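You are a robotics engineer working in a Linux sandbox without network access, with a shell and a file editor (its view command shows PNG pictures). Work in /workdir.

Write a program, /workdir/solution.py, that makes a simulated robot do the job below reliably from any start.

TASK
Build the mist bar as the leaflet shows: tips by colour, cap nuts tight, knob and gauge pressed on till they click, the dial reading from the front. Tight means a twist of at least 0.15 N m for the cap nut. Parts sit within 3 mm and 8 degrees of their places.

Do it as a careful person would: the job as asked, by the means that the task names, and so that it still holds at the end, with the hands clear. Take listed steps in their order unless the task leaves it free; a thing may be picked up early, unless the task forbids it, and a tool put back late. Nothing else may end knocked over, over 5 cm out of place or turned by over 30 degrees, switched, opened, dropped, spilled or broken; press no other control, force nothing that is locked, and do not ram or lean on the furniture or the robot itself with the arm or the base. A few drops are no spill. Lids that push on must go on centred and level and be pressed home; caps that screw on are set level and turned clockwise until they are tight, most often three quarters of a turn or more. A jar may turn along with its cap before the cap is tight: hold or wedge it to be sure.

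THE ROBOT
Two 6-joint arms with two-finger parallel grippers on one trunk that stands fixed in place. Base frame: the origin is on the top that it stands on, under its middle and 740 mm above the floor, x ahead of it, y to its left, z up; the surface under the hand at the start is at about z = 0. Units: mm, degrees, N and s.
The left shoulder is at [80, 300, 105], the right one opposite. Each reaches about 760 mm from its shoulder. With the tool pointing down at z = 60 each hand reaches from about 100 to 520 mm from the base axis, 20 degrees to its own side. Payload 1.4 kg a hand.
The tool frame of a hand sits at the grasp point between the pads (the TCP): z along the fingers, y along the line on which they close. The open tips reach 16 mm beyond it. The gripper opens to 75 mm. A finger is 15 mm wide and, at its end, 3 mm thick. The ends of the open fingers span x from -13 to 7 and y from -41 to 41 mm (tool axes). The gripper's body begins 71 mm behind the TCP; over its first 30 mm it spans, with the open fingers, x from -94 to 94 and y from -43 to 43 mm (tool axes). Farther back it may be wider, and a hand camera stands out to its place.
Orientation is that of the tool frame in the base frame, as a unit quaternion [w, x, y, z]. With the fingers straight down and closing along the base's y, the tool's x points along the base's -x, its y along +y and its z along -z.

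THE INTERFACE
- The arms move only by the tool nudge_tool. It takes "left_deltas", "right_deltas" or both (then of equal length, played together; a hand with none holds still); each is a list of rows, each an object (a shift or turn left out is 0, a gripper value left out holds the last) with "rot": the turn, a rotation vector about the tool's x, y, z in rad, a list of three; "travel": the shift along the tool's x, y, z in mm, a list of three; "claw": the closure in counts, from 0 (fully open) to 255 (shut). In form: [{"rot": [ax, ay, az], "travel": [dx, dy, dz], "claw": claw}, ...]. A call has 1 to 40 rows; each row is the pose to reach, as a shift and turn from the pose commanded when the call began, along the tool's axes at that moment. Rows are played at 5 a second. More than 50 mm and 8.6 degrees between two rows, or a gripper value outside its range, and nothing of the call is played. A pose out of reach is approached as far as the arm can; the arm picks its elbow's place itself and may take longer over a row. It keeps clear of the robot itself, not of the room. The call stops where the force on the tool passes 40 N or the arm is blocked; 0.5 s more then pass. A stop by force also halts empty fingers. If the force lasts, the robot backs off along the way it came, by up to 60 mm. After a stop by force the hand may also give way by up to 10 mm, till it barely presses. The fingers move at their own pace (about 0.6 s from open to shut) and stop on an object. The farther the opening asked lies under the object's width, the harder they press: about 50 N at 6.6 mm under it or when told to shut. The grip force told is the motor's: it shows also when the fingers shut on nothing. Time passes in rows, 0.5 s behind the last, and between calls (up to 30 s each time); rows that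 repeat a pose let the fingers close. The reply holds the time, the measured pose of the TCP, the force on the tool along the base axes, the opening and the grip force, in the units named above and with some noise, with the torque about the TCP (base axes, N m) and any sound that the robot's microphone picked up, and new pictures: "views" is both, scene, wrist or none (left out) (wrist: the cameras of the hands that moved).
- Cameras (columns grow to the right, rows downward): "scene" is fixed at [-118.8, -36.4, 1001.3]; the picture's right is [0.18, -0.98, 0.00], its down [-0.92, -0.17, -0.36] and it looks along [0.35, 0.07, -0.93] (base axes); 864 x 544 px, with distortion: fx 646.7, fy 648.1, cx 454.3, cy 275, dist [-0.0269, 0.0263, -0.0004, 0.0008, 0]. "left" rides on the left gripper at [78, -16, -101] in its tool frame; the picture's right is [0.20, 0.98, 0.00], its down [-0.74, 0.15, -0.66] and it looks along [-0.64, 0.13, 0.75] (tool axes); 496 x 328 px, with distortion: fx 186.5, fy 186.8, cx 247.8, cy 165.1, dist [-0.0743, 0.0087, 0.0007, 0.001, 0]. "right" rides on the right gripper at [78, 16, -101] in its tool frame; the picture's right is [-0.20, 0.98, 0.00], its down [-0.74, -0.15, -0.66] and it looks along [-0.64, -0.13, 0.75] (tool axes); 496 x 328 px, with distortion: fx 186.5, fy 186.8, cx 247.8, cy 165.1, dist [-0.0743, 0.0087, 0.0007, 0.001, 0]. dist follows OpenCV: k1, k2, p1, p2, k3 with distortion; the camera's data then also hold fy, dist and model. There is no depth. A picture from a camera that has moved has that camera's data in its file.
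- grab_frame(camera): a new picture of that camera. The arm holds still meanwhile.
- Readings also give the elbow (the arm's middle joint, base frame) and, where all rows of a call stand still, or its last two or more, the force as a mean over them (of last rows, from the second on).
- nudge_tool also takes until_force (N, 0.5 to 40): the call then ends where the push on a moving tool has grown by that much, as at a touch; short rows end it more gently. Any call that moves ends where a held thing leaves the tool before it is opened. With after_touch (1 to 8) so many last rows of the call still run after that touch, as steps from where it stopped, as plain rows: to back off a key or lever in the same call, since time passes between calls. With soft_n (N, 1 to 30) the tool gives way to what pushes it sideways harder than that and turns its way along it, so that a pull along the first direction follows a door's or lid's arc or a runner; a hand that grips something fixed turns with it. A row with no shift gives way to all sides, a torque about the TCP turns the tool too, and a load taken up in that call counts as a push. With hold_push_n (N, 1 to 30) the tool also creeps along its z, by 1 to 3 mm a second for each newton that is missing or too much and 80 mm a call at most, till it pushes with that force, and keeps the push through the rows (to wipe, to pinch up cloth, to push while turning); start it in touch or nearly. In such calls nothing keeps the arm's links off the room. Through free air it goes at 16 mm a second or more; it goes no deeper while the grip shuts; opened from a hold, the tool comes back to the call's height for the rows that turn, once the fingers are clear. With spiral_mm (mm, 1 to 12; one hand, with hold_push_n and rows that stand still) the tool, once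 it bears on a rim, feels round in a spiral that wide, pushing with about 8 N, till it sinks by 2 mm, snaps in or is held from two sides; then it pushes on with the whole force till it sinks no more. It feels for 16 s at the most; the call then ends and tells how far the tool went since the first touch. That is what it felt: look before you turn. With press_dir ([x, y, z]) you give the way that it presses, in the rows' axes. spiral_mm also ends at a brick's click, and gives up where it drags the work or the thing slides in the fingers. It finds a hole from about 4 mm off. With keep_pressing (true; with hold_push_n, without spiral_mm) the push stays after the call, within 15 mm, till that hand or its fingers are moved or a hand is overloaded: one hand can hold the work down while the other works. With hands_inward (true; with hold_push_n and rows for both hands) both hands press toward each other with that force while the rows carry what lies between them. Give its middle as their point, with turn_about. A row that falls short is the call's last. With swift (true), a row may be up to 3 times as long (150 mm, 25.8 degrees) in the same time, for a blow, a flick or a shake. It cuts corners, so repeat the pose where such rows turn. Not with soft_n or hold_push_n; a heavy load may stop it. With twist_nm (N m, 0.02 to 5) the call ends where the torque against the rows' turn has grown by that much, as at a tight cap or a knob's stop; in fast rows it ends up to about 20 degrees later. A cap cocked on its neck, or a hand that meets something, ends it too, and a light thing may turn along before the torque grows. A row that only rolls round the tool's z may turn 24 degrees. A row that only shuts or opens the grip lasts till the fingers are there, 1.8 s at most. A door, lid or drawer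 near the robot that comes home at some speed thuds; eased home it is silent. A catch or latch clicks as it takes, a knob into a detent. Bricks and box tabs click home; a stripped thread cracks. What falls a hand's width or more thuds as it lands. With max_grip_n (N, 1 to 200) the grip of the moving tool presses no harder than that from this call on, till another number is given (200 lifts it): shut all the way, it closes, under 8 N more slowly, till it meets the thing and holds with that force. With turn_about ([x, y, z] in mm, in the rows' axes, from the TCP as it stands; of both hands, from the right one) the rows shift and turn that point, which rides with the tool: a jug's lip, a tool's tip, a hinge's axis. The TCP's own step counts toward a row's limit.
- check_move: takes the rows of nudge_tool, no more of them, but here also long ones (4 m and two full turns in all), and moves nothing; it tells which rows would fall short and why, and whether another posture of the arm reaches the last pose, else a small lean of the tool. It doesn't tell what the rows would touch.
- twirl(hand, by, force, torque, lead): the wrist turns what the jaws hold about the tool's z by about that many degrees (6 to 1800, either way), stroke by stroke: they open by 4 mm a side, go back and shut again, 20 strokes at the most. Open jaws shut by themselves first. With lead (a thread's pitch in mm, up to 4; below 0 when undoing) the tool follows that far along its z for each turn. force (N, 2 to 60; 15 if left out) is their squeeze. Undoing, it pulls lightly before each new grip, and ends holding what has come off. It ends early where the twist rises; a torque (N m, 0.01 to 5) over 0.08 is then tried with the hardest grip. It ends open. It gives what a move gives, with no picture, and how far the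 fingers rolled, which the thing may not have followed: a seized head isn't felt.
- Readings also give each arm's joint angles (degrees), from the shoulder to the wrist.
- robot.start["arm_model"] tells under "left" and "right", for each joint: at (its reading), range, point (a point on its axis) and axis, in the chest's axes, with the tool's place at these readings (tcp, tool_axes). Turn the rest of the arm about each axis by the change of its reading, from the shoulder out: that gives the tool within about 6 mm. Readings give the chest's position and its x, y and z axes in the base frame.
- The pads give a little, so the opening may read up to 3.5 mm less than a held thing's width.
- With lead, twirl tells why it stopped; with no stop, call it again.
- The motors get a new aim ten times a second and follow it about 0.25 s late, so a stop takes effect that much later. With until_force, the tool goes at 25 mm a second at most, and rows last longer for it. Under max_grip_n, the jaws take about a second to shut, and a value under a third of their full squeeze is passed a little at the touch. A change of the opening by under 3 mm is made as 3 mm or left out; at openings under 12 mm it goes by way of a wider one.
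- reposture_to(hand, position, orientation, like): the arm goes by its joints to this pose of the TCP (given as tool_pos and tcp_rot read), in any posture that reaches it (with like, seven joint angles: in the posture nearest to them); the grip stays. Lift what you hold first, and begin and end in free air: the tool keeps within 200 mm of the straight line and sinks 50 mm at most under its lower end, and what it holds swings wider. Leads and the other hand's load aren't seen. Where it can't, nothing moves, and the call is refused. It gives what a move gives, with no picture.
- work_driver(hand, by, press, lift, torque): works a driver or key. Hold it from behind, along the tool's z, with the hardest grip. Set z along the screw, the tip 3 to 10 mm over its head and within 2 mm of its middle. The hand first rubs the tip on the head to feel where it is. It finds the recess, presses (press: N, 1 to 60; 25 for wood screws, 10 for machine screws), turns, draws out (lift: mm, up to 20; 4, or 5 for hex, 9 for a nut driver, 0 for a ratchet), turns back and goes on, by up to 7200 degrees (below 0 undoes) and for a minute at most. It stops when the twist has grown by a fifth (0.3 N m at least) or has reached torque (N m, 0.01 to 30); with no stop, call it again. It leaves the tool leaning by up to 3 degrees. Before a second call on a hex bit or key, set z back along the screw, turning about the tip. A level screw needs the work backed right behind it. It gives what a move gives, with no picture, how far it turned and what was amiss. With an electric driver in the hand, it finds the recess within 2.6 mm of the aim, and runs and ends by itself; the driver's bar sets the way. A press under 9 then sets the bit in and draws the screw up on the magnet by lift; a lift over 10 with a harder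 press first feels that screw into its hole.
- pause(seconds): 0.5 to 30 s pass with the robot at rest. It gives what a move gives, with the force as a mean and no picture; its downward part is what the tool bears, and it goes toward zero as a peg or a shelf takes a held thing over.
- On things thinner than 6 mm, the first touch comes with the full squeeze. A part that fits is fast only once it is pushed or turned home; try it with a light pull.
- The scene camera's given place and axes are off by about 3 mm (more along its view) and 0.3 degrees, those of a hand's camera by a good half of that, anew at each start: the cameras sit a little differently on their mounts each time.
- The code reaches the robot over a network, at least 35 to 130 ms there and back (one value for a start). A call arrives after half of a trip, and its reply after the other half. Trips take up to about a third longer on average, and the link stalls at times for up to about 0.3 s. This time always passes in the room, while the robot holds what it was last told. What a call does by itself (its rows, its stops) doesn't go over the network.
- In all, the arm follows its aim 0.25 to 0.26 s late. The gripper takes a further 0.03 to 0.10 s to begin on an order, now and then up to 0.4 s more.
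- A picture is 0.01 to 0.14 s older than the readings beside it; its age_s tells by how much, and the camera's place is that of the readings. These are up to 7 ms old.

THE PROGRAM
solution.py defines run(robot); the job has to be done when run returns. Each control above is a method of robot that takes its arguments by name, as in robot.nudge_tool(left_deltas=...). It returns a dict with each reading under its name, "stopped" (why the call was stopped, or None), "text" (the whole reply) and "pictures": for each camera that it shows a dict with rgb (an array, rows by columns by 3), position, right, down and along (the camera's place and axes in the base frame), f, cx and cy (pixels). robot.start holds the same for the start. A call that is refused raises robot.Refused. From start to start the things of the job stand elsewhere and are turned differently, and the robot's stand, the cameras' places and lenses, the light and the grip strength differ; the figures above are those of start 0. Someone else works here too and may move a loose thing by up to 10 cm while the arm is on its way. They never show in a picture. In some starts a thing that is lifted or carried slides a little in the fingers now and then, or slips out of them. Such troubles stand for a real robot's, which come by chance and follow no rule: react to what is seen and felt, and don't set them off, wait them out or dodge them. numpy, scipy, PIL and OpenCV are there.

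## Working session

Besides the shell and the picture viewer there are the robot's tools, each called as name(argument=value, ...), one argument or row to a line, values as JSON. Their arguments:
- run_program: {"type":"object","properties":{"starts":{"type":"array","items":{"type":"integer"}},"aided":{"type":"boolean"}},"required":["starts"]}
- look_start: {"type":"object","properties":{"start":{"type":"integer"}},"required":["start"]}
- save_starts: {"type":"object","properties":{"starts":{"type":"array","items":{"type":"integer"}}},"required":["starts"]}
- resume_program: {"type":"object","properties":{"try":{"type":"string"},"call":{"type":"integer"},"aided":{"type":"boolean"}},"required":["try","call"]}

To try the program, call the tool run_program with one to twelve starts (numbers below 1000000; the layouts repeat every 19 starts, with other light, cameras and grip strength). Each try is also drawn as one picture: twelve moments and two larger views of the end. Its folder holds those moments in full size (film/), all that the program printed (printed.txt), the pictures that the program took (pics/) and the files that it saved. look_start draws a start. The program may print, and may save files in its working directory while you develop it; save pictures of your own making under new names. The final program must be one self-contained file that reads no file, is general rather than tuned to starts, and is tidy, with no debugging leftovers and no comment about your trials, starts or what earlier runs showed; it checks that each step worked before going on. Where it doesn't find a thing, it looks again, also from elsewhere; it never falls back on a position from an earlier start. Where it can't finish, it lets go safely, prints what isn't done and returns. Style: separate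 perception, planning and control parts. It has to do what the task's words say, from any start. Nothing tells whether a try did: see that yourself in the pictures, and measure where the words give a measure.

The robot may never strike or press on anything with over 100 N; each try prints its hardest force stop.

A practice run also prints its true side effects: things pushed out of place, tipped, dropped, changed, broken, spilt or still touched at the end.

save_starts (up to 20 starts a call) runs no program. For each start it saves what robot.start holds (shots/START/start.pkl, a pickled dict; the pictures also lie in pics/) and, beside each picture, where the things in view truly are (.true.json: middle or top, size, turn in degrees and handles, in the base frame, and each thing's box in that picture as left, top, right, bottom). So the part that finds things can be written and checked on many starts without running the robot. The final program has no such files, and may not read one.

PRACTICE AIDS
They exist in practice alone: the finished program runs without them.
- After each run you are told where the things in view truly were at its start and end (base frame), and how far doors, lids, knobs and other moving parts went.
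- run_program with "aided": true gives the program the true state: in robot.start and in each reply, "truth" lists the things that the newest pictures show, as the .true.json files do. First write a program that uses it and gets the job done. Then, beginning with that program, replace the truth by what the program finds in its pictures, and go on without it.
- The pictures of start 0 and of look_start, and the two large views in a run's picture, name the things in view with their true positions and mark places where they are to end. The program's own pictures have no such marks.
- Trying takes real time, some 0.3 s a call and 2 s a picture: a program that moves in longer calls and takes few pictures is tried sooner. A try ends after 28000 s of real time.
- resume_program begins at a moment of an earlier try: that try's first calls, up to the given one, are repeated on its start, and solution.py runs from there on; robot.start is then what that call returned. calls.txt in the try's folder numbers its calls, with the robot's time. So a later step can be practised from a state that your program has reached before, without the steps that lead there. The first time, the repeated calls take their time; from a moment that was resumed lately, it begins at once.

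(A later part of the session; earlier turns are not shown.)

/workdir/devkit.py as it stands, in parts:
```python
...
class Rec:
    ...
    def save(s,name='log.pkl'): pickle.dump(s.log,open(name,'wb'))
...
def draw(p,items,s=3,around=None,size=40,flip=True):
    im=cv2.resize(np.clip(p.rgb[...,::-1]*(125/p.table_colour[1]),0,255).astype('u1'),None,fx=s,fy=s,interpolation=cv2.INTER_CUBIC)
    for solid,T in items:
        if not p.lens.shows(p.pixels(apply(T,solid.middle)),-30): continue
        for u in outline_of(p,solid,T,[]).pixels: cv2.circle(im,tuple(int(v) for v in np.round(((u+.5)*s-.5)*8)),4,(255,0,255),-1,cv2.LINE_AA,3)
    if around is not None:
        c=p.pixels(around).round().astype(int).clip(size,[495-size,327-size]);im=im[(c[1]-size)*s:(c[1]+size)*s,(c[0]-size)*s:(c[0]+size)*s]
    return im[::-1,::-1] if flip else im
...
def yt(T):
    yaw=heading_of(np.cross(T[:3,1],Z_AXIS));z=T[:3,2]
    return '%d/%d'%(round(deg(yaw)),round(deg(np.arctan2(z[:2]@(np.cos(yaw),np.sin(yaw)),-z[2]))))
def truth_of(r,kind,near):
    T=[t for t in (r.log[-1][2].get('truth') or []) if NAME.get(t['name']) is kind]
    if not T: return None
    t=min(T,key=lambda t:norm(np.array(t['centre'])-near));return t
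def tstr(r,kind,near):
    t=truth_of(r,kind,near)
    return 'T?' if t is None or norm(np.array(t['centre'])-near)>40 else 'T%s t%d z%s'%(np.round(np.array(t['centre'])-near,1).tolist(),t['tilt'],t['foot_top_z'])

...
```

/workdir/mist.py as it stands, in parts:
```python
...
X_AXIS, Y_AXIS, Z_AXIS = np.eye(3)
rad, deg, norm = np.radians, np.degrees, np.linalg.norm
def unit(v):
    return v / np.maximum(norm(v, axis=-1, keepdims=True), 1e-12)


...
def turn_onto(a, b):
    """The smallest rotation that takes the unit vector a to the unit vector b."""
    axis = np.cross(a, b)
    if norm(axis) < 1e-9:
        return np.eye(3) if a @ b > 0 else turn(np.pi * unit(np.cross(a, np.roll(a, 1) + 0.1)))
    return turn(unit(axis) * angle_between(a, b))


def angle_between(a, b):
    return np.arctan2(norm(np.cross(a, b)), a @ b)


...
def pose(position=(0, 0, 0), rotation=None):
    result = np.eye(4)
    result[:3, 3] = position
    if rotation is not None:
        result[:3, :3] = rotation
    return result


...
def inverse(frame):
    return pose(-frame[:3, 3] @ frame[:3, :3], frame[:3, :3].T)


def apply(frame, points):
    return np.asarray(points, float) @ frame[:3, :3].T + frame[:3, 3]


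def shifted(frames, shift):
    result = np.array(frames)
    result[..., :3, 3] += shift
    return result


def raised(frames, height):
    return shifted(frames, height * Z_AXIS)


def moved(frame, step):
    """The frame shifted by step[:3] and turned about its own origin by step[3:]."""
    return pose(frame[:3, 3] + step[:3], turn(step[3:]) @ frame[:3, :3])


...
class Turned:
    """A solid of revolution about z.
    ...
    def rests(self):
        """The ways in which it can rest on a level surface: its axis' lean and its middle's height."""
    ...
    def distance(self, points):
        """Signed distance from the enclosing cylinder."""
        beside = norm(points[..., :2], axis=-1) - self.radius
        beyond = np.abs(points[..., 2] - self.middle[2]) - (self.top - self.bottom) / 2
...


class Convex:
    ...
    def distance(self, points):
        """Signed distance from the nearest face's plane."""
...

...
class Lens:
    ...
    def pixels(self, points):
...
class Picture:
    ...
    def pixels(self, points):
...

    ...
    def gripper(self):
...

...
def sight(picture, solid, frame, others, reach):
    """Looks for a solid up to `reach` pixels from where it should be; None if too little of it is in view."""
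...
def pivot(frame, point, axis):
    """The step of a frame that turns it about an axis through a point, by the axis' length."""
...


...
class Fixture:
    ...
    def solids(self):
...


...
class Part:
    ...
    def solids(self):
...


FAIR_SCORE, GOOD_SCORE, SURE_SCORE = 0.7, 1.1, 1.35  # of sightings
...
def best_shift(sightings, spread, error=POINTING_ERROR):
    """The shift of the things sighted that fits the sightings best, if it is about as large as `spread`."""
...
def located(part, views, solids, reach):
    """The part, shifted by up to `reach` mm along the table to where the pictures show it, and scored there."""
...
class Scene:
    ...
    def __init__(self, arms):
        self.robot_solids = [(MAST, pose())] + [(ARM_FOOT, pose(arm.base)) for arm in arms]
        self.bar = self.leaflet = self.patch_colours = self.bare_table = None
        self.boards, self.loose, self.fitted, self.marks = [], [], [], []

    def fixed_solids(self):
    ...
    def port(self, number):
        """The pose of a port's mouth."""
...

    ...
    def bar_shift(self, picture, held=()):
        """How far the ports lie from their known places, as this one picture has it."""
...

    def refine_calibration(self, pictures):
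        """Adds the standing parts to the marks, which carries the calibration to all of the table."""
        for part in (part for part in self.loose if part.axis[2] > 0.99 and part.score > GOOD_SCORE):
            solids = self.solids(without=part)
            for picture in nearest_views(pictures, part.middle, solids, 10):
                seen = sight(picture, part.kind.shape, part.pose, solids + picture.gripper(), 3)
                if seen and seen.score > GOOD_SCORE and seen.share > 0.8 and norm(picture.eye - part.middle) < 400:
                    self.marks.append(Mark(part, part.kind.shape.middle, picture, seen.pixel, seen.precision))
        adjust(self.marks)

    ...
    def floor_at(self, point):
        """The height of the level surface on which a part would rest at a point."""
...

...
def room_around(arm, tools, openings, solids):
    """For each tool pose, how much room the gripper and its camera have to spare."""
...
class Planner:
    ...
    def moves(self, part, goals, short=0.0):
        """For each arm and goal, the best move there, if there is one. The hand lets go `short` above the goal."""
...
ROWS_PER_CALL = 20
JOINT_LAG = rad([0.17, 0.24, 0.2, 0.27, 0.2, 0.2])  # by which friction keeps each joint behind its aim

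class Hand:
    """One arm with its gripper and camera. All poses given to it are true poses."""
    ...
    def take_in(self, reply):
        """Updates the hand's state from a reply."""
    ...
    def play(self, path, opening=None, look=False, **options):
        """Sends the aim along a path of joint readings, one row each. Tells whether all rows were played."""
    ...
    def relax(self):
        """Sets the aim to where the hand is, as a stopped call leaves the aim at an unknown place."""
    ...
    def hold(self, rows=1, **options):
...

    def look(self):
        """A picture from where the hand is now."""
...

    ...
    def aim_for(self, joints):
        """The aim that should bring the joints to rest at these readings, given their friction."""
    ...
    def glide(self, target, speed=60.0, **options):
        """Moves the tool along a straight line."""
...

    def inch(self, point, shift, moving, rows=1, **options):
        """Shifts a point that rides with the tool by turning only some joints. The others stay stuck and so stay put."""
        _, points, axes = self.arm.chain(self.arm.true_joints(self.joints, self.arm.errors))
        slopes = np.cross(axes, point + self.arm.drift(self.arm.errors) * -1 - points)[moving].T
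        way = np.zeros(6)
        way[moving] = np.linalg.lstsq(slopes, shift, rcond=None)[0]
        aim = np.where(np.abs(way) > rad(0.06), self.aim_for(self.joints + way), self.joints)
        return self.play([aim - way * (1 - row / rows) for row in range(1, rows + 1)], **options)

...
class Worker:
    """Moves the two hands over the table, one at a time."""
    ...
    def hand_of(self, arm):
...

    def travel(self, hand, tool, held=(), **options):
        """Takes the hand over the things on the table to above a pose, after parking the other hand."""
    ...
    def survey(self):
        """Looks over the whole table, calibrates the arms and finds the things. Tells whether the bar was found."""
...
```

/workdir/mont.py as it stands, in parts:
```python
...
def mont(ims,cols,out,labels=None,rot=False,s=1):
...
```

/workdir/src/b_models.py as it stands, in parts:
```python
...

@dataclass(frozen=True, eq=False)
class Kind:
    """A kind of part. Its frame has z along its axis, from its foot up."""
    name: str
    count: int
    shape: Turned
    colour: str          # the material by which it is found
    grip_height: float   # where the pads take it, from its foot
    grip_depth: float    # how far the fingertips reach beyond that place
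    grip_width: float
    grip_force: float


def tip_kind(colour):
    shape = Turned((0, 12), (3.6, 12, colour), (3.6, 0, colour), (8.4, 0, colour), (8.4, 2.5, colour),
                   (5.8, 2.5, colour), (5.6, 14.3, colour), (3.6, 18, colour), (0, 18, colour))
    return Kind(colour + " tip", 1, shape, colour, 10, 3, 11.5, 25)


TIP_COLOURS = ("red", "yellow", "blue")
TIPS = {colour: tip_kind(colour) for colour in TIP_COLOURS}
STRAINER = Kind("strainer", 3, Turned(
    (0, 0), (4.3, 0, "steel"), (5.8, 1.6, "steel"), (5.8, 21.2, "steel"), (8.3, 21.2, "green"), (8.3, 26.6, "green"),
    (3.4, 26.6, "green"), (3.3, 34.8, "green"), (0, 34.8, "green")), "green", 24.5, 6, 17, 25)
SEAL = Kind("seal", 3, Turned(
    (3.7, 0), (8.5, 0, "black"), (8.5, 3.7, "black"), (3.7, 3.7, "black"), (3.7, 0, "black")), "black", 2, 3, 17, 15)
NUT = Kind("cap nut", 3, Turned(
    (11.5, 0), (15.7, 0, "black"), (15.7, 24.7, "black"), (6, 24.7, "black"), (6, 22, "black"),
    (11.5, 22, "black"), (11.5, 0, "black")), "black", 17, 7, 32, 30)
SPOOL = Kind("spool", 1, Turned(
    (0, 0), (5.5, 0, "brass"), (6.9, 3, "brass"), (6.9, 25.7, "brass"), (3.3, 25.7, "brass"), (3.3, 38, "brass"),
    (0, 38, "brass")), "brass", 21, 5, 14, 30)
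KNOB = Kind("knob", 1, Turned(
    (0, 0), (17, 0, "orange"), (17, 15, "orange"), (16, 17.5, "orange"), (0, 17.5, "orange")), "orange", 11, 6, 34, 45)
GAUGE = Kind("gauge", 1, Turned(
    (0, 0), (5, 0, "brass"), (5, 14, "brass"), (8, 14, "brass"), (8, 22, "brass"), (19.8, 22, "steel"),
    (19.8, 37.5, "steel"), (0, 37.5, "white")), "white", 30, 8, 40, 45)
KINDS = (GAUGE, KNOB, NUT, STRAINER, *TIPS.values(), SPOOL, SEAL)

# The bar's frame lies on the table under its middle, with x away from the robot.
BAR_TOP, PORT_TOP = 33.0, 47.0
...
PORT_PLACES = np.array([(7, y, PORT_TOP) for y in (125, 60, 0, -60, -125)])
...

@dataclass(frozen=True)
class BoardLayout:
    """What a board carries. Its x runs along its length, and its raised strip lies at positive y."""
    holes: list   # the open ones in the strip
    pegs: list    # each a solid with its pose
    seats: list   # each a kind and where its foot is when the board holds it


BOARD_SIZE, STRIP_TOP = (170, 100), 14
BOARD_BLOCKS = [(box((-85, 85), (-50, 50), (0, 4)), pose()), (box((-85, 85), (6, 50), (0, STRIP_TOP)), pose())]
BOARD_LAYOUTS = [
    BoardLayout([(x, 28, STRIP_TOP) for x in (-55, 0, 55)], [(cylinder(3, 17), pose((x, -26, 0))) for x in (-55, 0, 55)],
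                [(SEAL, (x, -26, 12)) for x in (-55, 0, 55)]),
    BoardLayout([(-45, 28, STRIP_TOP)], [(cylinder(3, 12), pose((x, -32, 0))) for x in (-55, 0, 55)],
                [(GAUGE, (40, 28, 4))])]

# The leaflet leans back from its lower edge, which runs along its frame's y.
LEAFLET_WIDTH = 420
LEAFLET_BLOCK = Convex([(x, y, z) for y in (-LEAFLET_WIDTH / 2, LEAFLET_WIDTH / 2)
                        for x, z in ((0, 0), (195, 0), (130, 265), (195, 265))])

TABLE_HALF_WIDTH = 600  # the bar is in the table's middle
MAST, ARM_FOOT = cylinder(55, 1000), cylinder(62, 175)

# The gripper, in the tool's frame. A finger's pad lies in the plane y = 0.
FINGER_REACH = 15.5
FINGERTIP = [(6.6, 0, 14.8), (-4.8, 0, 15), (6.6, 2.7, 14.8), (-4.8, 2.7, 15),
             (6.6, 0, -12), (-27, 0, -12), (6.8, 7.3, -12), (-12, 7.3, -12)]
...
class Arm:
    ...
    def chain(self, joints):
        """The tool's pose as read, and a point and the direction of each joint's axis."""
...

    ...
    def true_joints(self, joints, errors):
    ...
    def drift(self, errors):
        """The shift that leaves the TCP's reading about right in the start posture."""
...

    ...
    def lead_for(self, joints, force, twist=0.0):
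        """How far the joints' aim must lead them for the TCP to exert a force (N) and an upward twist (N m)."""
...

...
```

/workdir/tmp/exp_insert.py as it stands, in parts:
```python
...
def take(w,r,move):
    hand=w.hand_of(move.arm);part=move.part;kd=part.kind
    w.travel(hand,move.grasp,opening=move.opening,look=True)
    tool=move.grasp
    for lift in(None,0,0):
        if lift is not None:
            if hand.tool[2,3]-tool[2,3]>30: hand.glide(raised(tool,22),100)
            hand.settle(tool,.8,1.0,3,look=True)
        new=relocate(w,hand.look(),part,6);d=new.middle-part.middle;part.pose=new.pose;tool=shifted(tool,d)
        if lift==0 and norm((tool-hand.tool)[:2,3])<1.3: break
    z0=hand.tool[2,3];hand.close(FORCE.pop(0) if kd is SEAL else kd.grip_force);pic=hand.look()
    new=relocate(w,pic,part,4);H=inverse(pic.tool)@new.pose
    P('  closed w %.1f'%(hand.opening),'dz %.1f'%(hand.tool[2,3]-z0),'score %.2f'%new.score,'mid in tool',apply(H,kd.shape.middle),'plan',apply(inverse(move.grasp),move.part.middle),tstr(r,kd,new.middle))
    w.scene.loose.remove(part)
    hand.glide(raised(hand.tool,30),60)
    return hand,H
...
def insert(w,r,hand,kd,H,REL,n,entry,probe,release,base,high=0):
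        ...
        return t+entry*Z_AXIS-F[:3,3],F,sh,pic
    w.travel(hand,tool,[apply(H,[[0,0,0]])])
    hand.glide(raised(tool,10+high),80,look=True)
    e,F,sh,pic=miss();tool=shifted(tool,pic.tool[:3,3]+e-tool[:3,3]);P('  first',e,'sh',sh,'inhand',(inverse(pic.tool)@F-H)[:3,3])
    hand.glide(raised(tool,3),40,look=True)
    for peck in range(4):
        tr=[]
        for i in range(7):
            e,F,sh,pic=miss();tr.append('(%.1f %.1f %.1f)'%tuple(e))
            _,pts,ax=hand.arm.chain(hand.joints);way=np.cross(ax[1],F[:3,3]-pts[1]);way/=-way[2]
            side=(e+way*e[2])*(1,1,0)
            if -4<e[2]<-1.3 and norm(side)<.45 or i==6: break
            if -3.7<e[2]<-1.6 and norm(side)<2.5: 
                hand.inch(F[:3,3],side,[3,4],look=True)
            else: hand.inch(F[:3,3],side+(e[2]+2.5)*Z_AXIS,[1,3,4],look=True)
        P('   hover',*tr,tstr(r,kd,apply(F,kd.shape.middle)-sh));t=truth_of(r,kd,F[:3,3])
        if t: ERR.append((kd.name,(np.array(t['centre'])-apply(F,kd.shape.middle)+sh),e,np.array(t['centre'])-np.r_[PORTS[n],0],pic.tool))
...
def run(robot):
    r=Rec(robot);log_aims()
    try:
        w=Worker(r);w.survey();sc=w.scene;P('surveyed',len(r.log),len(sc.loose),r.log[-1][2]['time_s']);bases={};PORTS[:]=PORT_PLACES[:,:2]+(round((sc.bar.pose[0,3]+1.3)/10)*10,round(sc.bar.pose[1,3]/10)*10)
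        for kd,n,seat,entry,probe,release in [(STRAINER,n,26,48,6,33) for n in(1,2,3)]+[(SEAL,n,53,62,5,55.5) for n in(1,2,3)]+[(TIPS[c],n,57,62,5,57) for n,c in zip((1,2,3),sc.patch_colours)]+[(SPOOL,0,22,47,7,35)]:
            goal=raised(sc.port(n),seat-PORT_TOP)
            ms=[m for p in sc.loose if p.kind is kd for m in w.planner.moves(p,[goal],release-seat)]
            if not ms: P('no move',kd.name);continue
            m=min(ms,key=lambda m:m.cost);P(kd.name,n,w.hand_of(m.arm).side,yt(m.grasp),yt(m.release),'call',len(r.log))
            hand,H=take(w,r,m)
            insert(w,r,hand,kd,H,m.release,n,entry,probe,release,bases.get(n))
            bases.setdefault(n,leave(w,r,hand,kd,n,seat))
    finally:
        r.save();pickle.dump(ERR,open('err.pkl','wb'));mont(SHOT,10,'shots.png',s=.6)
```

run_program(
  starts=[2],
  aided=true,
)

```text
start 2: the program ran to its end; ended at 442 s after 241 calls; force stops 0; side effects: none; picture: runs/017_start2/film.png
truly, at the start (base frame, mm): green strainer middle [224.0, 445.0, 18.0], turned 172.0 degrees; black seal middle [171.0, 293.0, 14.0], turned -86.0 degrees; red spray tip middle [201.0, -269.0, 13.0], turned -65.0 degrees; green strainer middle [281.0, 72.0, 18.0], turned 92.0 degrees; black seal middle [175.0, 238.0, 14.0], turned -86.0 degrees; green strainer middle [399.0, 184.0, 18.0], turned -116.0 degrees; black seal middle [179.0, 183.0, 14.0], turned -86.0 degrees; brass valve spool middle [262.0, 33.0, 19.0], turned -176.0 degrees; cap nut middle [222.0, 103.0, 13.0], turned 81.0 degrees; cap nut middle [193.0, 44.0, 13.0], turned -98.0 degrees; cap nut middle [183.0, -43.0, 13.0], turned -111.0 degrees; orange valve knob middle [402.0, 328.0, 9.0], turned 136.0 degrees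; pressure gauge middle [249.0, -231.0, 23.0], turned -65.0 degrees; leaflet middle [511.0, -76.0, 133.0], turned -99.0 degrees; tip board middle [207.0, -206.0, 7.0], turned -65.0 degrees; strainer board middle [201.0, 240.0, 9.0], turned -86.0 degrees
truly, at the end (base frame, mm): green strainer middle [327.0, 100.0, 44.0], turned -151.0 degrees; black seal middle [171.0, 293.0, 14.0], turned -86.0 degrees; red spray tip middle [201.0, -269.0, 13.0], turned -65.0 degrees; green strainer middle [281.0, 72.0, 18.0], turned 92.0 degrees; black seal middle [327.0, 38.0, 60.0], turned -143.0 degrees; yellow spray tip middle [155.0, -169.0, 13.0], turned -65.0 degrees; green strainer middle [327.0, 40.0, 44.0], turned -104.0 degrees; black seal middle [281.0, 89.0, 8.0], turned 84.0 degrees; brass valve spool middle [262.0, 33.0, 19.0], turned -176.0 degrees; cap nut middle [222.0, 103.0, 13.0], turned 81.0 degrees; cap nut middle [193.0, 44.0, 13.0], turned -98.0 degrees; cap nut middle [183.0, -43.0, 13.0], turned -111.0 degrees; orange valve knob middle [402.0, 328.0, 9.0], turned 136.0 degrees; pressure gauge middle [249.0, -231.0, 23.0], turned -65.0 degrees; leaflet middle [511.0, -76.0, 133.0], turned -99.0 degrees; tip board middle [207.0, -206.0, 7.0], turned -65.0 degrees
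```

```bash
cd /workdir; sed -e 's/  */ /g' -e 's/mid in tool//' runs/017_start2/log.txt
```

```text
surveyed 27 15
strainer 1 left 45/0 -30/0 call 27
 closed w 16.1 dz 1.2 score 1.31  [ 1.21 0.6 17.08] plan [-1.23 -0.19 16.1 ] T[1.2, -0.1, 0.6] t0 z[0.0, 36.0]
 first [ 0.87 -0.82 -8.43] sh [ 0.69 -0.13 -0.17] inhand [ 0.17 -0.09 -0.18]
 hover (-0.9 0.5 -3.2) (-0.6 0.4 -3.0) T[-0.4, 0.9, 2.6] t2 z[53.0, 89.0]
 peck 0 got [-0.6 -0.03 3.53] if on rim [ 1.29 -0.61] F [-0.9, 0.5, 0.7] T[-0.5, 0.6, 3.1] t2 z[46.0, 83.0]
 deep [-1.02 0.43 15.21]
 left [ 0.08 -0.03 0. ] 1.51 T[1.4, 0.4, 0.6] t0 z[26.0, 62.0]
seal 1 left -15/0 -30/0 call 43
 closed w 15.2 dz -0.0 score 1.50  [-0.68 1.18 12.85] plan [-1.6 -0.4 12.15] T[-0.5, -0.1, 1.1] t1 z[12.0, 17.0]
dz 1.8535775095329683 [-1.7 -1.0 z[69.0, 74.0] t1]
0 0 hover -0.4 -0.7 [-0.4 -1.4 z[67.0, 71.0] t2] down -1.0 -0.4 -1.1 [-0.9 -0.5 z[61.0, 66.0] t2] wig -5.1 [-0.9 -0.5 z[57.0, 62.0] t3]
0 1.2 hover 0.2 1.1 [-0.5 0.9 z[65.0, 70.0] t3] down -1.0 0.6 -1.2 [-1.4 0.4 z[60.0, 66.0] t4] wig -5.6 [-0.9 -0.5 z[56.0, 62.0] t4]
0 -2 hover 0.0 -1.9 [-1.2 -1.9 z[65.0, 70.0] t4] down -0.9 -1.2 -0.4 [-1.2 -1.9 z[61.0, 67.0] t5] wig -0.4 [-0.7 -2.7 z[61.0, 67.0] t5] wig -0.4 [-0.7 -2.7 z[61.0, 67.0] t5]
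0 3.5 hover -0.6 4.0 [-0.6 3.1 z[63.0, 69.0] t6] down -1.2 3.4 0.4 [-0.6 3.1 z[61.0, 68.0] t7] wig 0.1 [-1.5 2.6 z[61.0, 68.0] t7] wig 0.1 [-1.5 2.6 z[61.0, 68.0] t6]
1 0 hover 1.5 -0.3 [1.4 -0.4 z[65.0, 71.0] t6] down 0.8 0.1 -2.1 [0.5 -0.9 z[59.0, 66.0] t7] wig -5.0 [0.5 -0.9 z[56.0, 63.0] t8]
-1 0 hover -0.9 -0.5 [-0.4 -1.4 z[63.0, 71.0] t8] down -0.7 -0.6 -0.6 [-0.4 -1.4 z[60.0, 67.0] t9] wig -4.6 [-0.4 -1.4 z[56.0, 64.0] t10 ST2]
2 0 hover 2.2 -1.7 [1.9 -1.2 z[64.0, 72.0] t9] down 0.4 0.1 -2.3 [0.5 -0.9 z[58.0, 66.0] t11] wig -5.0 [0.0 0.0 z[55.0, 63.0] t11]
-2 0 hover -1.7 -0.0 [-1.7 -1.0 z[64.0, 73.0] t13] down -3.2 -0.4 0.9 [-3.1 -0.6 z[60.0, 70.0] t13] wig 1.0 [-3.1 -0.6 z[60.0, 70.0] t13] wig 1.0 [-3.1 -0.6 z[60.0, 70.0] t13]
 tilted [-1.7 -1.0 z[65.0, 74.0] t13]
 flat [13.2 -27.0 z[37.0, 42.0] t1]
 back [-2.1 -2.4 z[68.0, 72.0] t1]
3 0 hover 2.8 -0.1 [1.4 -0.4 z[65.0, 70.0] t1] down -0.1 -0.2 -2.3 [0.0 0.0 z[58.0, 63.0] t2] wig -5.6 [0.0 0.0 z[56.0, 61.0] t2]
-3 0 hover -2.4 -0.3 [-2.6 -1.5 z[65.0, 70.0] t4] down -3.4 -0.9 -0.1 [-2.6 -1.5 z[61.0, 67.0] t4] wig -0.1 [-3.1 -0.6 z[61.0, 67.0] t5] wig -0.1 [-4.8 -1.6 z[61.0, 67.0] t5]
 left [-2.89 -0.17 -0. ] 0.68 T?
strainer 2 left 15/0 -45/0 call 131
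 closed w 16.1 dz -1.7 score 1.18  [ 0.54 -0.22 15.3 ] plan [ 0.11 -0.74 16.1 ] T[2.1, -0.2, 0.6] t3 z[0.0, 37.0]
 first [ 0.31 -1.33 -10.23] sh [-0.52 -1.2 0.16] inhand [-0.24 0.29 0.02]
 hover (1.0 0.0 -1.8) (0.9 0.1 -1.8) (0.2 -0.0 -1.6) T[1.6, -0.6, -0.0] t2 z[49.0, 85.0]
 peck 0 got [-0.23 -1.19 6.13] if on rim [ 2.76 -3.01] F [-0.6, 1.1, 0.8] T[1.0, -0.6, -0.3] t2 z[41.0, 77.0]
 deep [ 0.2 -1.64 15.52]
 left [-0.67 0.34 -0. ] 1.5 T[1.2, 0.4, 0.6] t0 z[26.0, 62.0]
seal 2 left 15/0 -30/0 call 146
 closed w 15.4 dz 0.1 score 1.51  [-0.98 0.9 12.15] plan [-0.34 -0.2 12.15] T[0.6, -0.3, 2.1] t3 z[13.0, 18.0]
dz 3.2826432836002226 [-3.1 -0.6 z[69.0, 73.0] t2]
0 0 hover 0.0 -0.1 [-0.5 0.9 z[65.0, 69.0] t2] down -1.3 1.2 -0.1 [-1.9 1.2 z[62.0, 66.0] t2] wig -3.8 [-0.9 -0.5 z[58.0, 63.0] t2]
0 1.2 hover -0.4 2.3 [-1.0 1.7 z[64.0, 69.0] t2] down -1.5 -0.2 0.0 [-1.0 1.7 z[62.0, 67.0] t3] wig 0.2 [-2.0 3.5 z[62.0, 67.0] t3] wig 0.5 [-5.8 0.1 z[62.0, 67.0] t4]
0 -2 hover -0.6 -1.6 [-0.4 -1.4 z[65.0, 70.0] t4] down -0.7 -3.1 0.2 [-1.2 -1.9 z[61.0, 67.0] t4] wig 0.3 [-2.6 -1.5 z[61.0, 67.0] t5] wig 0.5 [-3.5 -2.0 z[62.0, 67.0] t3]
0 3.5 hover 1.6 2.1 [2.1 2.4 z[66.0, 70.0] t1] down 1.0 2.6 0.0 [1.2 1.9 z[62.0, 66.0] t2] wig -0.1 [1.2 1.9 z[62.0, 66.0] t2] wig 0.5 [-4.1 1.1 z[62.0, 67.0] t3]
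1 0 hover 1.6 -1.0 [0.5 -0.9 z[66.0, 71.0] t3] down -0.0 0.6 -2.8 [0.0 0.0 z[58.0, 64.0] t4 ST1] wig -3.1 [-0.4 -1.4 z[58.0, 64.0] t4 ST1] wig -3.0 [-0.9 -0.5 z[58.0, 64.0] t4]
-1 0 hover -0.6 0.1 [-0.9 -0.5 z[65.0, 70.0] t4] down -1.2 -0.1 -0.3 [-1.7 -1.0 z[61.0, 67.0] t5] wig -2.7 [-0.4 -1.4 z[58.0, 64.0] t5 ST2] wig -2.9 [-0.4 -1.4 z[58.0, 64.0] t5 ST1]
2 0 hover 3.3 -1.4 [2.7 -0.7 z[65.0, 70.0] t5] down 1.0 -1.0 -2.4 [0.0 0.0 z[58.0, 65.0] t6] wig -2.8 [0.5 -0.9 z[58.0, 64.0] t7 ST1] wig -2.7 [0.0 0.0 z[58.0, 64.0] t7]
-2 0 hover 0.2 -0.9 [-0.9 -0.5 z[64.0, 71.0] t7] down 0.3 -0.9 -2.5 [0.0 0.0 z[58.0, 65.0] t8] wig -3.0 [0.5 -0.9 z[58.0, 64.0] t8 ST2] wig -2.9 [0.5 -0.9 z[58.0, 64.0] t8 ST2]
3 0 hover 2.8 0.2 [2.2 0.1 z[65.0, 71.0] t6] down 1.5 -0.5 -1.6 [0.9 0.5 z[59.0, 66.0] t8] wig -2.8 [1.4 -0.4 z[58.0, 64.0] t8 ST3] wig -2.9 [1.4 -0.4 z[58.0, 64.0] t8 ST3]
-3 0 hover 0.9 -0.5 [0.0 0.0 z[62.0, 68.0] t7] down 0.5 -1.2 -1.1 [0.0 0.0 z[59.0, 66.0] t8] wig -2.8 [1.0 -1.7 z[58.0, 65.0] t8 ST3] wig -2.9 [0.5 -0.9 z[58.0, 64.0] t8 ST2]
 left [-0.18 -0.85 -0. ] 1.04 T[1.2, -1.6, 5.1] t38 z[52.0, 68.0]
```

```bash
cd /workdir
python3 - <<'E'
def sub(f,a,b,c=1):
    s=open(f).read();assert a in s,(f,a);open(f,'w').write(s.replace(a,b,c))
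f='src/b_models.py'
sub(f,'''@dataclass(frozen=True, eq=False)
class Kind:
    """A kind of part. Its frame has z along its axis, from its foot up."""
    name: str
    count: int
    shape: Turned
    colour: str          # the material by which it is found
    grip_height: float   # where the pads take it, from its foot
    grip_depth: float    # how far the fingertips reach beyond that place
    grip_width: float
    grip_force: float
''','''@dataclass(frozen=True)
class Grip:
    """How the fingers take a part."""
    height: float   # of the place where the pads take it, from its foot
    depth: float    # how far the fingertips reach beyond that place
    width: float
    force: float


@dataclass(frozen=True)
class Fit:
    """The heights of a part's foot on its way onto the bar."""
    entry: float    # where it stands on a rim if it is off centre
    release: float  # where the hand lets go
    seat: float


@dataclass(frozen=True, eq=False)
class Kind:
    """A kind of part. Its frame has z along its axis, from its foot up."""
    name: str
    count: int
    colour: str     # the material by which it is found
    grip: Grip
    fit: Fit
    shape: Turned
''')
s=open(f).read();i=s.index('def tip_kind');j=s.index('KINDS = (')
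s=s[:i]+'''TIP_COLOURS = ("red", "yellow", "blue")
TIPS = {colour: Kind(colour + " tip", 1, colour, Grip(10, 3, 11.5, 25), Fit(62, 57, 57), Turned(
    (0, 12), (3.6, 12, colour), (3.6, 0, colour), (8.4, 0, colour), (8.4, 2.5, colour), (5.6, 2.5, colour),
    (5.6, 14, colour), (3.7, 17.8, colour), (0, 17.8, colour))) for colour in TIP_COLOURS}
STRAINER = Kind("strainer", 3, "green", Grip(24.5, 5, 17, 25), Fit(48, 33, 26), Turned(
    (0, 0), (4.3, 0, "steel"), (5.8, 1.6, "steel"), (5.8, 21.2, "steel"), (8.3, 21.2, "green"), (8.3, 26.6, "green"),
    (3.4, 26.6, "green"), (3.3, 34.8, "green"), (0, 34.8, "green")))
SEAL = Kind("seal", 3, "black", Grip(2, 1.8, 17, 14), Fit(62, 54, 53), Turned(
    (3.7, 0), (8.5, 0, "black"), (8.5, 3.7, "black"), (3.7, 3.7, "black"), (3.7, 0, "black")))
NUT = Kind("cap nut", 3, "black", Grip(17, 7, 32, 30), Fit(48, 40, 37.5), Turned(
    (11.5, 0), (15.7, 0, "black"), (15.7, 24.7, "black"), (6, 24.7, "black"), (6, 22, "black"), (11.5, 22, "black"),
    (11.5, 0, "black")))
SPOOL = Kind("spool", 1, "brass", Grip(21, 5, 14, 30), Fit(48, 35, 22), Turned(
    (0, 0), (5.5, 0, "brass"), (6.9, 3, "brass"), (6.9, 25.7, "brass"), (3, 25.7, "brass"), (3, 38, "brass"),
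    (0, 38, "brass")))
KNOB = Kind("knob", 1, "orange", Grip(11, 6, 34, 45), Fit(60, 51, 51), Turned(
    (0, 0), (17, 0, "orange"), (17, 15, "orange"), (16, 17.5, "orange"), (0, 17.5, "orange")))
GAUGE = Kind("gauge", 1, "white", Grip(30, 8, 40, 45), Fit(48, 34, 34), Turned(
    (0, 0), (5, 0, "brass"), (5, 14, "brass"), (8, 14, "brass"), (8, 22, "brass"), (19.8, 22, "steel"),
    (19.8, 37.5, "steel"), (0, 37.5, "white")))
'''+s[j:]
open(f,'w').write(s)
f='src/f_planning.py';s=open(f).read()
for a in('height','depth','width'): s=s.replace('.grip_'+a,'.grip.'+a)
open(f,'w').write(s)

f='src/e_things.py'
sub(f,'''    def refine_calibration(self''','''    def mouth(self, picture, number, held):
        """The point on the table under a port's axis, or under the peg that stands in it, as this picture has it."""
        shift = self.bar_shift(picture, held)
        for peg in (part for part in self.stacks[number] if part.kind in (STRAINER, SPOOL)):
            seen = sight(picture, peg.kind.shape, shifted(peg.pose, shift), self.solids(peg) + picture.gripper() + held, 2)
            if seen and seen.score > GOOD_SCORE:
                shift = shift + best_shift([seen], (0.4, 0.4, 0.01), 0.2)
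        return self.port(number)[:3, 3] * (1, 1, 0) + shift

    def refine_calibration(self''')
sub(f,'''        self.boards, self.loose, self.fitted, self.marks = [], [], [], []
''','''        self.boards, self.loose, self.marks = [], [], []
        self.stacks = [[] for _ in PORT_PLACES]  # the parts on each port

    @property
    def fitted(self):
        return [part for stack in self.stacks for part in stack]
''')
open(f,'a').write('''

class Hold:
    """A part between the fingers."""

    def __init__(self, picture, part):
        self.kind, self.grip = part.kind, inverse(picture.tool) @ part.pose
        self.height_known = False

    def corners(self):
        """Points that enclose the part, in the tool's frame."""
        shape = self.kind.shape
        return apply(self.grip, list(itertools.product(*[(-shape.radius, shape.radius)] * 2, (shape.bottom, shape.top))))

    def motions(self, tool, slide, swing):
        """The steps that the part can take between the pads."""
        frame, (x, y, z) = tool @ self.grip, tool[:3, :3].T
        steps = [np.r_[size * axis, 0, 0, 0] for size, axis in ((0.7, x), (0.4, y), (slide, z))]
        return np.array(steps + [pivot(frame, apply(frame, self.kind.grip.height * Z_AXIS), swing * y)])

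    def seen_in(self, picture, solids):
        """The part's pose as the picture shows it, after following any slip in the fingers; None if it is not there."""
        tool, shape, others = picture.tool, self.kind.shape, solids + picture.gripper()
        seen = sight(picture, shape, tool @ self.grip, others, 3)
        if not seen or seen.score < FAIR_SCORE or norm(seen.pixel - picture.pixels(seen.point)) > 2:
            swings = [moved(tool @ self.grip, self.motions(tool, 0, swing)[-1]) for swing in rad(np.arange(-60, 61, 10))]
            found = [(seen, frame) for frame in swings if (seen := sight(picture, shape, frame, others, 12))]
            seen, frame = max(found, default=(None, None), key=lambda each: each[0].score + 0.3 * each[1][:3, 2] @ tool[:3, :3] @ self.grip[:3, 2])
            if not seen or seen.score < FAIR_SCORE:
                return None
            self.grip, self.height_known = inverse(tool) @ shifted(frame, best_shift([seen], (1, 1, 3))), False
            self.grip = inverse(tool) @ fitted(picture, shape, tool @ self.grip, others, self.motions(tool, 2, 0.1))
        return fitted(picture, shape, tool @ self.grip, others, self.motions(tool, 0.3, 0.02))

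    def stands_at(self, picture, frame, height):
        """Takes note of the true height of the part's foot, which one camera can't tell from its distance."""
        ray = unit(frame[:3, 3] - picture.eye)
        self.grip = inverse(picture.tool) @ shifted(frame, ray * (height - frame[2, 3]) / ray[2])
        self.height_known = True
''')

f='src/g_control.py';s=open(f).read()
i=s.index('    def inch(self');
s=s[:i]+'''    def slopes(self, point):
        """For each joint, how a point that rides with the tool moves as the joint turns."""
        _, points, axes = self.arm.chain(self.arm.true_joints(self.joints, self.arm.errors))
        return np.cross(axes, point - self.arm.drift(self.arm.errors) - points)

    def inch(self, point, shift, moving, rows=1, **options):
        """Shifts a point that rides with the tool by turning only some joints. Friction keeps the others still."""
        way = np.zeros(6)
        way[moving] = np.linalg.lstsq(self.slopes(point)[moving].T, shift, rcond=None)[0]
        aim = np.where(np.abs(way) > rad(0.06), self.aim_for(self.joints + way), self.joints)
        return self.play([aim - way * (1 - row / rows) for row in range(1, rows + 1)], **options)

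    def wiggle(self, size=rad(1.2), **options):
        """Stirs with the wrist, which works a part that has caught its hole further in."""
        angles = np.arange(0, 4 * np.pi, np.pi / 3)
        path = np.tile(self.aim, (len(angles) + 1, 1))
        path[:-1, WRIST] += size * np.c_[np.cos(angles), np.sin(angles)]
        return self.play(list(path), **options)

    def ease(self):
        """Takes the strain off the joints, so that the hand does not spring when it lets go."""
        self.play([self.joints])

    def close(self, force):
        self.hold(2, opening=0, max_grip_n=force, look=True)

    def open(self, opening):
        self.hold(2, opening=opening)
'''
s=s.replace('JOINT_LAG = ','SHOULDER, WRIST = [1], [3, 4]  # the joints that lift the tool, and those that swing it sideways\nJOINT_LAG = ',1)
open(f,'w').write(s)
E
cat > src/i_handling.py <<'E'


# =============================================================================
# Control: taking a part and putting it in its place
# =============================================================================

class Trouble(Exception):
    """A step did not go as planned; the part has to be found anew."""


class Handler:
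    """Carries out one move of one part."""

    HOVER = 2.5          # height over a rim from which the part is aimed
    PROBE = 5.0          # how far the aim goes under a rim; the soft arm turns that into about 3 N
    CAUGHT = 2.5         # depth under the rim that shows that the part has found its way in

    def __init__(self, worker, move):
        self.worker, self.scene, self.move = worker, worker.scene, move
        self.hand, self.kind, self.hold = worker.hand_of(move.arm), move.part.kind, None

    def track(self, tool, reach=6):
        """The grasp, following the part to where the hand's camera shows it."""
        part = self.move.part
        seen = located(part, [self.hand.look()], self.scene.solids(without=part), reach)
        if seen.score < FAIR_SCORE:
            raise Trouble(f"the {self.kind.name} is not where it was")
        tool, part.pose = seen.pose @ inverse(part.pose) @ tool, seen.pose
        return tool

    def feel_floor(self, tool):
        """The grasp, corrected in height by touching what the part rests on, if the fingertips come that near to it."""
        hand, part = self.hand, self.move.part
        gap = apply(tool, FINGERTIP)[:, 2].min() - self.scene.floor_at(part.middle)
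        room = room_around(hand.arm, raised(tool, 1 - gap)[None], (self.move.opening,), self.scene.solids(without=part))[0]
        if gap > 10 or room < 0.5:
            return tool
        hand.glide(raised(tool, 3 - gap), 40)
        hand.inch(hand.tool[:3, 3], (tool[2, 3] - gap - 7 - hand.tool[2, 3]) * Z_AXIS, SHOULDER, 4)
        error = np.clip(apply(hand.tool, FINGERTIP)[:, 2].min() - self.scene.floor_at(part.middle), -4, 4)
        trace('  floor', round(gap, 1), 'err %.1f' % error, hand.reply[hand.side + '_force'])  #DEV
        part.pose = raised(part.pose, error)
        return raised(tool, error)

    def take(self):
        hand, part, grip = self.hand, self.move.part, self.kind.grip
        self.worker.travel(hand, self.move.grasp, opening=self.move.opening, look=True)
        tool = self.track(self.move.grasp)
        hand.glide(raised(tool, 22), 100, look=True)
        tool = self.feel_floor(self.track(tool))
        for attempt in range(6):
            miss = tool[:3, 3] - hand.tool[:3, 3]
            if attempt and norm(miss[:2]) < 1.2 and abs(miss[2]) < 0.7:
                break
            if norm(miss) > 4:
                hand.glide(tool, look=True)
            else:
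                hand.inch(hand.tool[:3, 3], miss, SHOULDER + WRIST, look=True)
            tool = self.track(tool, 4)
        trace('  take tries', attempt, 'miss', miss)  #DEV
        hand.close(grip.force)
        if abs(hand.opening - grip.width + 1) > 3.5:
            hand.open(self.move.opening)
            raise Trouble(f"the fingers did not close on the {self.kind.name}")
        self.hold = Hold(hand.look(), located(part, [hand.look()], self.scene.solids(without=part), 4))
        trace('  closed %.1f' % hand.opening, 'mid', apply(self.hold.grip, self.kind.shape.middle), truth(self.kind, part.middle))  #DEV
        self.scene.loose.remove(part)
        hand.glide(raised(hand.tool, 30), 60, look=True)
        self.held_pose()

    def held_pose(self):
        """The part's pose in the newest picture."""
        hand = self.hand
        frame = self.hold.seen_in(hand.look(), self.scene.solids()) if hand.opening > self.kind.grip.width / 3 else None
        if frame is None:
            raise Trouble(f"the {self.kind.name} has slipped out of the fingers")
        return frame

    def tool_for(self, goal):
        """The tool's pose, near the planned one, that brings the part as it is held now to a pose."""
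        rotation = self.move.release[:3, :3]
        rotation = turn_onto(rotation @ self.hold.grip[:3, 2], goal[:3, 2]) @ rotation
        return pose(goal[:3, 3] - rotation @ self.hold.grip[:3, 3], rotation)

    def miss(self, port):
        """The part's foot, and the way from there to the middle of the rim, as the newest picture shows them."""
        frame = self.held_pose()
        mouth = self.scene.mouth(self.hand.look(), port, [(self.kind.shape, frame)])
        self.shown = frame, mouth  #DEV
        return frame[:3, 3], mouth + self.kind.fit.entry * Z_AXIS - frame[:3, 3]

    def touch_down(self, port, aside=0.0, tolerance=0.45):
        """Aims at the rim's middle, or `aside` it, and lowers the part till it rests. Tells how deep it has come."""
        hand = self.hand
        for attempt in range(8):
            foot, miss = self.miss(port)
            falling = hand.slopes(foot)[SHOULDER[0]]
            across = (miss + aside * hand.tool[:3, 1] - falling * miss[2] / falling[2]) * (1, 1, 0)
            hovering = abs(miss[2] + self.HOVER) < 1.2
            if hovering and norm(across) < tolerance * (1 + attempt / 6) or attempt == 7:
                break
            if hovering and norm(across) < 2.5:
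                hand.inch(foot, across, WRIST, look=True)
            else:
                hand.inch(foot, across + (miss[2] + self.HOVER) * Z_AXIS, SHOULDER + WRIST, look=True)
        trace('   hover', attempt, local(hand, miss), 'lean %.0f' % deg(angle_between(self.shown[0][:3, 2], Z_AXIS)), truth(self.kind, apply(self.shown[0], self.kind.shape.middle) - self.shown[1] + self.scene.port(port)[:3, 3] * (1, 1, 0), hand))  #DEV
        hand.inch(foot, (miss[2] - self.PROBE - 2 * (not self.hold.height_known)) * Z_AXIS, SHOULDER, 3, look=True)
        return self.miss(port)[1][2]

    def back_off(self, port):
        """Lifts the part off the rim on which it stands, after noting how high it sits in the fingers."""
        foot, miss = self.miss(port)
        self.hold.stands_at(self.hand.look(), self.held_pose(), foot[2] + miss[2])
        trace('   rim z %.1f' % miss[2], 'then', local(self.hand, self.miss(port)[1]), truth(self.kind, apply(self.shown[0], self.kind.shape.middle) - self.shown[1] + self.scene.port(port)[:3, 3] * (1, 1, 0), self.hand))  #DEV
        self.hand.inch(foot, self.HOVER * Z_AXIS, SHOULDER, look=True)

    def engage(self, port):
        """Gets the part started in or on its place."""
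        hand, rim = self.hand, raised(self.scene.port(port), self.kind.fit.entry - PORT_TOP)
        self.worker.travel(hand, self.tool_for(rim), [self.hold.corners()], look=True)
        self.held_pose()
        hand.glide(raised(self.tool_for(rim), 10), 80, look=True)
        hand.glide(shifted(hand.tool, self.miss(port)[1] + 5 * Z_AXIS), 40, look=True)
        for _ in range(10):
            if not self.hold.height_known:
                self.touch_down(port, 4.0, 1.0)
                self.back_off(port)
            depth = self.touch_down(port)
            if 0.7 < depth < self.CAUGHT + 1:
                hand.wiggle(look=True)
                depth = self.miss(port)[1][2]
            trace('  peck', local(hand, self.miss(port)[1]), hand.reply[hand.side + '_force'], shot(self, port))  #DEV
            if depth > self.CAUGHT:
                return
            if depth < 0.7:
                self.back_off(port)
            else:
                hand.inch(hand.tool[:3, 3], (depth + self.HOVER) * Z_AXIS, SHOULDER, look=True)
        raise Trouble(f"the {self.kind.name} does not go in")

    def sink(self, port):
        """Lowers the engaged part as far as the fingers allow."""
        hand, fit = self.hand, self.kind.fit
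        for attempt in range(3):
            short = fit.entry - fit.release - self.miss(port)[1][2]
            if short < 1:
                break
            hand.glide(raised(hand.tool, -short - 2), 15, look=True)
            if attempt:
                hand.wiggle(look=True)
        trace('  sunk', attempt, local(hand, self.miss(port)[1]), 'tips %.1f' % apply(hand.tool, FINGERTIP)[:, 2].min(), truth(self.kind, apply(self.shown[0], self.kind.shape.middle), hand))  #DEV

    def let_go(self):
        self.hand.ease()
        self.hand.open(self.kind.grip.width + 8)
        self.hand.glide(raised(self.hand.tool, 24), 60, look=True)
        self.hold = None
E
cat > build.sh <<'E'
#!/bin/bash
cd /workdir && cat src/[a-z]_*.py > mist.py && grep -v '#DEV' mist.py > final.py
E
cat >> devkit.py <<'E'

class Dev: r=None;log=None;shots=[]
def trace(*a): print(*[x for x in a if x is not None],file=Dev.log,flush=True)
def local(hand,v):
    y=unit(hand.tool[:3,1]*(1,1,0));x=np.cross(y,Z_AXIS);return '(%.1f %.1f %.1f)'%(v@x,v@y,v[2])
def truth(kind,near,hand=None):
    t=truth_of(Dev.r,kind,near)
    if t is None or norm(np.array(t['centre'])-near)>40: return 'T?'
    d=np.array(t['centre'])-near
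    return 'T%s t%d z%d-%d'%(local(hand,d-(1.3,.3,0)) if hand else '(%.1f %.1f %.1f)'%tuple(d),t['tilt'],*t['foot_top_z'])
def snap(hand,items,c,tag):
    im=np.ascontiguousarray(draw(hand.look(),items,4,c,36));cv2.putText(im,tag,(3,18),0,.7,(0,255,255),1,cv2.LINE_AA);Dev.shots.append(im)
def shot(h,port): snap(h.hand,[(h.kind.shape,h.shown[0])],h.shown[0][:3,3],h.kind.name[:6]+' %d'%len(Dev.r.log))
def begin(robot):
    Dev.r=Rec(robot);Dev.log=open('log.txt','w')
    for f in(trace,local,truth,shot,snap): setattr(mist,f.__name__,f)
    return Dev.r
def end():
    Dev.r.save()
    if Dev.shots: mont(Dev.shots,10,'shots.png',s=.5)
E
./build.sh
cat > solution.py <<'E'
import sys
sys.path.insert(0,'/workdir')
from devkit import *
def note(hand): return ' | '.join(l for l in hand.reply['text'].split('\n') if not l.startswith(('left','right','time_s','chest')) and 'pics/' not in l)[:230]
def run(robot):
    r=begin(robot)
    try:
        w=Worker(r);w.survey();sc=w.scene;trace('surveyed',len(r.log),len(sc.loose))
        for kd,n in [(STRAINER,n) for n in(1,2,3)]+[(SEAL,n) for n in(1,2,3)]+[(TIPS[c],n) for n,c in zip((1,2,3),sc.patch_colours)]+[(SPOOL,0),(KNOB,0),(GAUGE,4),(NUT,1),(NUT,2)]:
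            goal=raised(sc.port(n),kd.fit.seat-PORT_TOP)
            ms=[m for p in sc.loose if p.kind is kd for m in w.planner.moves(p,[goal],kd.fit.release-kd.fit.seat)]
            if not ms: trace('no move',kd.name);continue
            m=min(ms,key=lambda m:m.cost);trace(kd.name,n,w.hand_of(m.arm).side,yt(m.grasp),yt(m.release),'call',len(r.log))
            h=Handler(w,m);hand=h.hand
            try:
                h.take()
                if kd is NUT:
                    rim=raised(sc.port(n),1);w.travel(hand,raised(h.tool_for(rim),30),[h.hold.corners()],look=True);hand.glide(raised(h.tool_for(rim),32),60,look=True)
                    for z in(30,20,10,8):
                        hand.glide(shifted(hand.tool,h.miss(n)[1]+z*Z_AXIS),30,look=True);trace('  nut',local(hand,h.miss(n)[1]),truth(kd,apply(h.shown[0],kd.shape.middle),hand))
                    for z in(4,0,-4,-8,-12):
                        hand.glide(raised(hand.tool,h.miss(n)[1][2]+z),20,look=True);hand.wiggle(look=True);trace('  nut',z,local(hand,h.miss(n)[1]),hand.reply[hand.side+'_force'],truth(kd,apply(h.shown[0],kd.shape.middle),hand),note(hand),shot(h,n))
                    for i in range(8):
                        hand.take_in(r.twirl(hand=hand.side,by=90,force=15,torque=.25,lead=2));t=truth_of(r,kd,goal[:3,3]);txt=note(hand);hand.relax();hand.look();t=truth_of(r,kd,goal[:3,3])
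                        trace('  twirl',hand.reply['time_s'],t and(t['centre'],t['foot_top_z'],t['tilt'],t.get('yaw_deg',t.get('turn'))),txt)
                    trace(t)
                else:
                    h.engage(n)
                    if kd in(KNOB,GAUGE):
                        for F in(3,6,10,15,20,25,30):
                            hand.play([hand.joints+hand.arm.lead_for(hand.joints,-F*Z_AXIS)]*3,look=True);trace('  press',F,local(hand,h.miss(n)[1]),hand.reply[hand.side+'_force'],truth(kd,apply(h.shown[0],kd.shape.middle),hand),note(hand))
                    else: h.sink(n)
                h.let_go();part=Part(kd,goal);sc.stacks[n].append(part);trace('  left',truth(kd,part.middle,hand));snap(hand,part.solids(),part.middle,'left')
            except Trouble as e: trace('TROUBLE',e);hand.open(40)
    finally: end()
E
```

```text
(no output)
```

run_program(
  starts=[2],
  aided=true,
)

```text
start 2: the program crashed; ended at 720 s after 471 calls; force stops 0; side effects: mist gauge is still touched; picture: runs/018_start2/film.png
truly, at the start (base frame, mm): green strainer middle [224.0, 445.0, 18.0], turned 172.0 degrees; black seal middle [171.0, 293.0, 14.0], turned -86.0 degrees; red spray tip middle [201.0, -269.0, 13.0], turned -65.0 degrees; green strainer middle [281.0, 72.0, 18.0], turned 92.0 degrees; black seal middle [175.0, 238.0, 14.0], turned -86.0 degrees; green strainer middle [399.0, 184.0, 18.0], turned -116.0 degrees; black seal middle [179.0, 183.0, 14.0], turned -86.0 degrees; brass valve spool middle [262.0, 33.0, 19.0], turned -176.0 degrees; cap nut middle [222.0, 103.0, 13.0], turned 81.0 degrees; cap nut middle [193.0, 44.0, 13.0], turned -98.0 degrees; cap nut middle [183.0, -43.0, 13.0], turned -111.0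 degrees; orange valve knob middle [402.0, 328.0, 9.0], turned 136.0 degrees; pressure gauge middle [249.0, -231.0, 23.0], turned -65.0 degrees; leaflet middle [511.0, -76.0, 133.0], turned -99.0 degrees; tip board middle [207.0, -206.0, 7.0], turned -65.0 degrees; strainer board middle [201.0, 240.0, 9.0], turned -86.0 degrees
truly, at the end (base frame, mm): green strainer middle [327.0, 100.0, 44.0], turned 79.0 degrees; black seal middle [326.0, -20.0, 55.0], turned -87.0 degrees; red spray tip middle [327.0, 100.0, 66.0], turned 44.0 degrees; green strainer middle [327.0, -20.0, 44.0], turned 63.0 degrees; black seal middle [326.0, 41.0, 55.0], turned -141.0 degrees; yellow spray tip middle [327.0, 40.0, 66.0], turned 10.0 degrees; green strainer middle [327.0, 40.0, 44.0], turned -161.0 degrees; black seal middle [327.0, 101.0, 55.0], turned -117.0 degrees; blue spray tip middle [327.0, -20.0, 66.0], turned 172.0 degrees; brass valve spool middle [383.0, 173.0, 7.0], turned -42.0 degrees; cap nut middle [222.0, 103.0, 13.0], turned 81.0 degrees; cap nut middle [193.0, 44.0, 13.0], turned -98.0 degrees; cap nut middle [183.0, -43.0, 13.0], turned -111.0 degrees; orange valve knob middle [327.0, 165.0, 58.0], turned 92.0 degrees; pressure gauge middle [327.0, -85.0, 53.0], turned -65.0 degrees; tip board middle [207.0, -206.0, 7.0], turned -65.0 degrees
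Traceback (most recent call last):
  File "solution.py", line 33, in run
    h.let_go();part=Part(kd,goal);sc.stacks[n].append(part);trace('  left',truth(kd,part.middle,hand));snap(hand,part.solids(),part.middle,'left')
    ~~~~~~~~^^
  File "/workdir/mist.py", line 1782, in let_go
    self.hand.ease()
    ~~~~~~~~~~~~~~^^
  File "/workdir/mist.py", line 1550, in ease
    self.play([self.joints])
    ~~~~~~~~~^^^^^^^^^^^^^^^
  File "/workdir/mist.py", line 1462, in play
    self.take_in(self.robot.nudge_tool(**{self.side + "_deltas": rows}, views=views, **options))
                 ~~~~~~~~~~~~~~~~~~~~~^^^^^^^^^^^^^^^^^^^^^^^^^^^^^^^^^^^^^^^^^^^^^^^^^^^^^^^^^
  File "/workdir/devkit.py", line 12, in f
    o=getattr(s.r,name)(**k);s.log.append((name,{a:b for a,b in k.items() if 'deltas' not in a}|{'hand':k.get('hand') or ('left' if 'left_deltas' in k else 'right')},o));return o
Refused: row 1 steps farther than a row can; nothing moved
```

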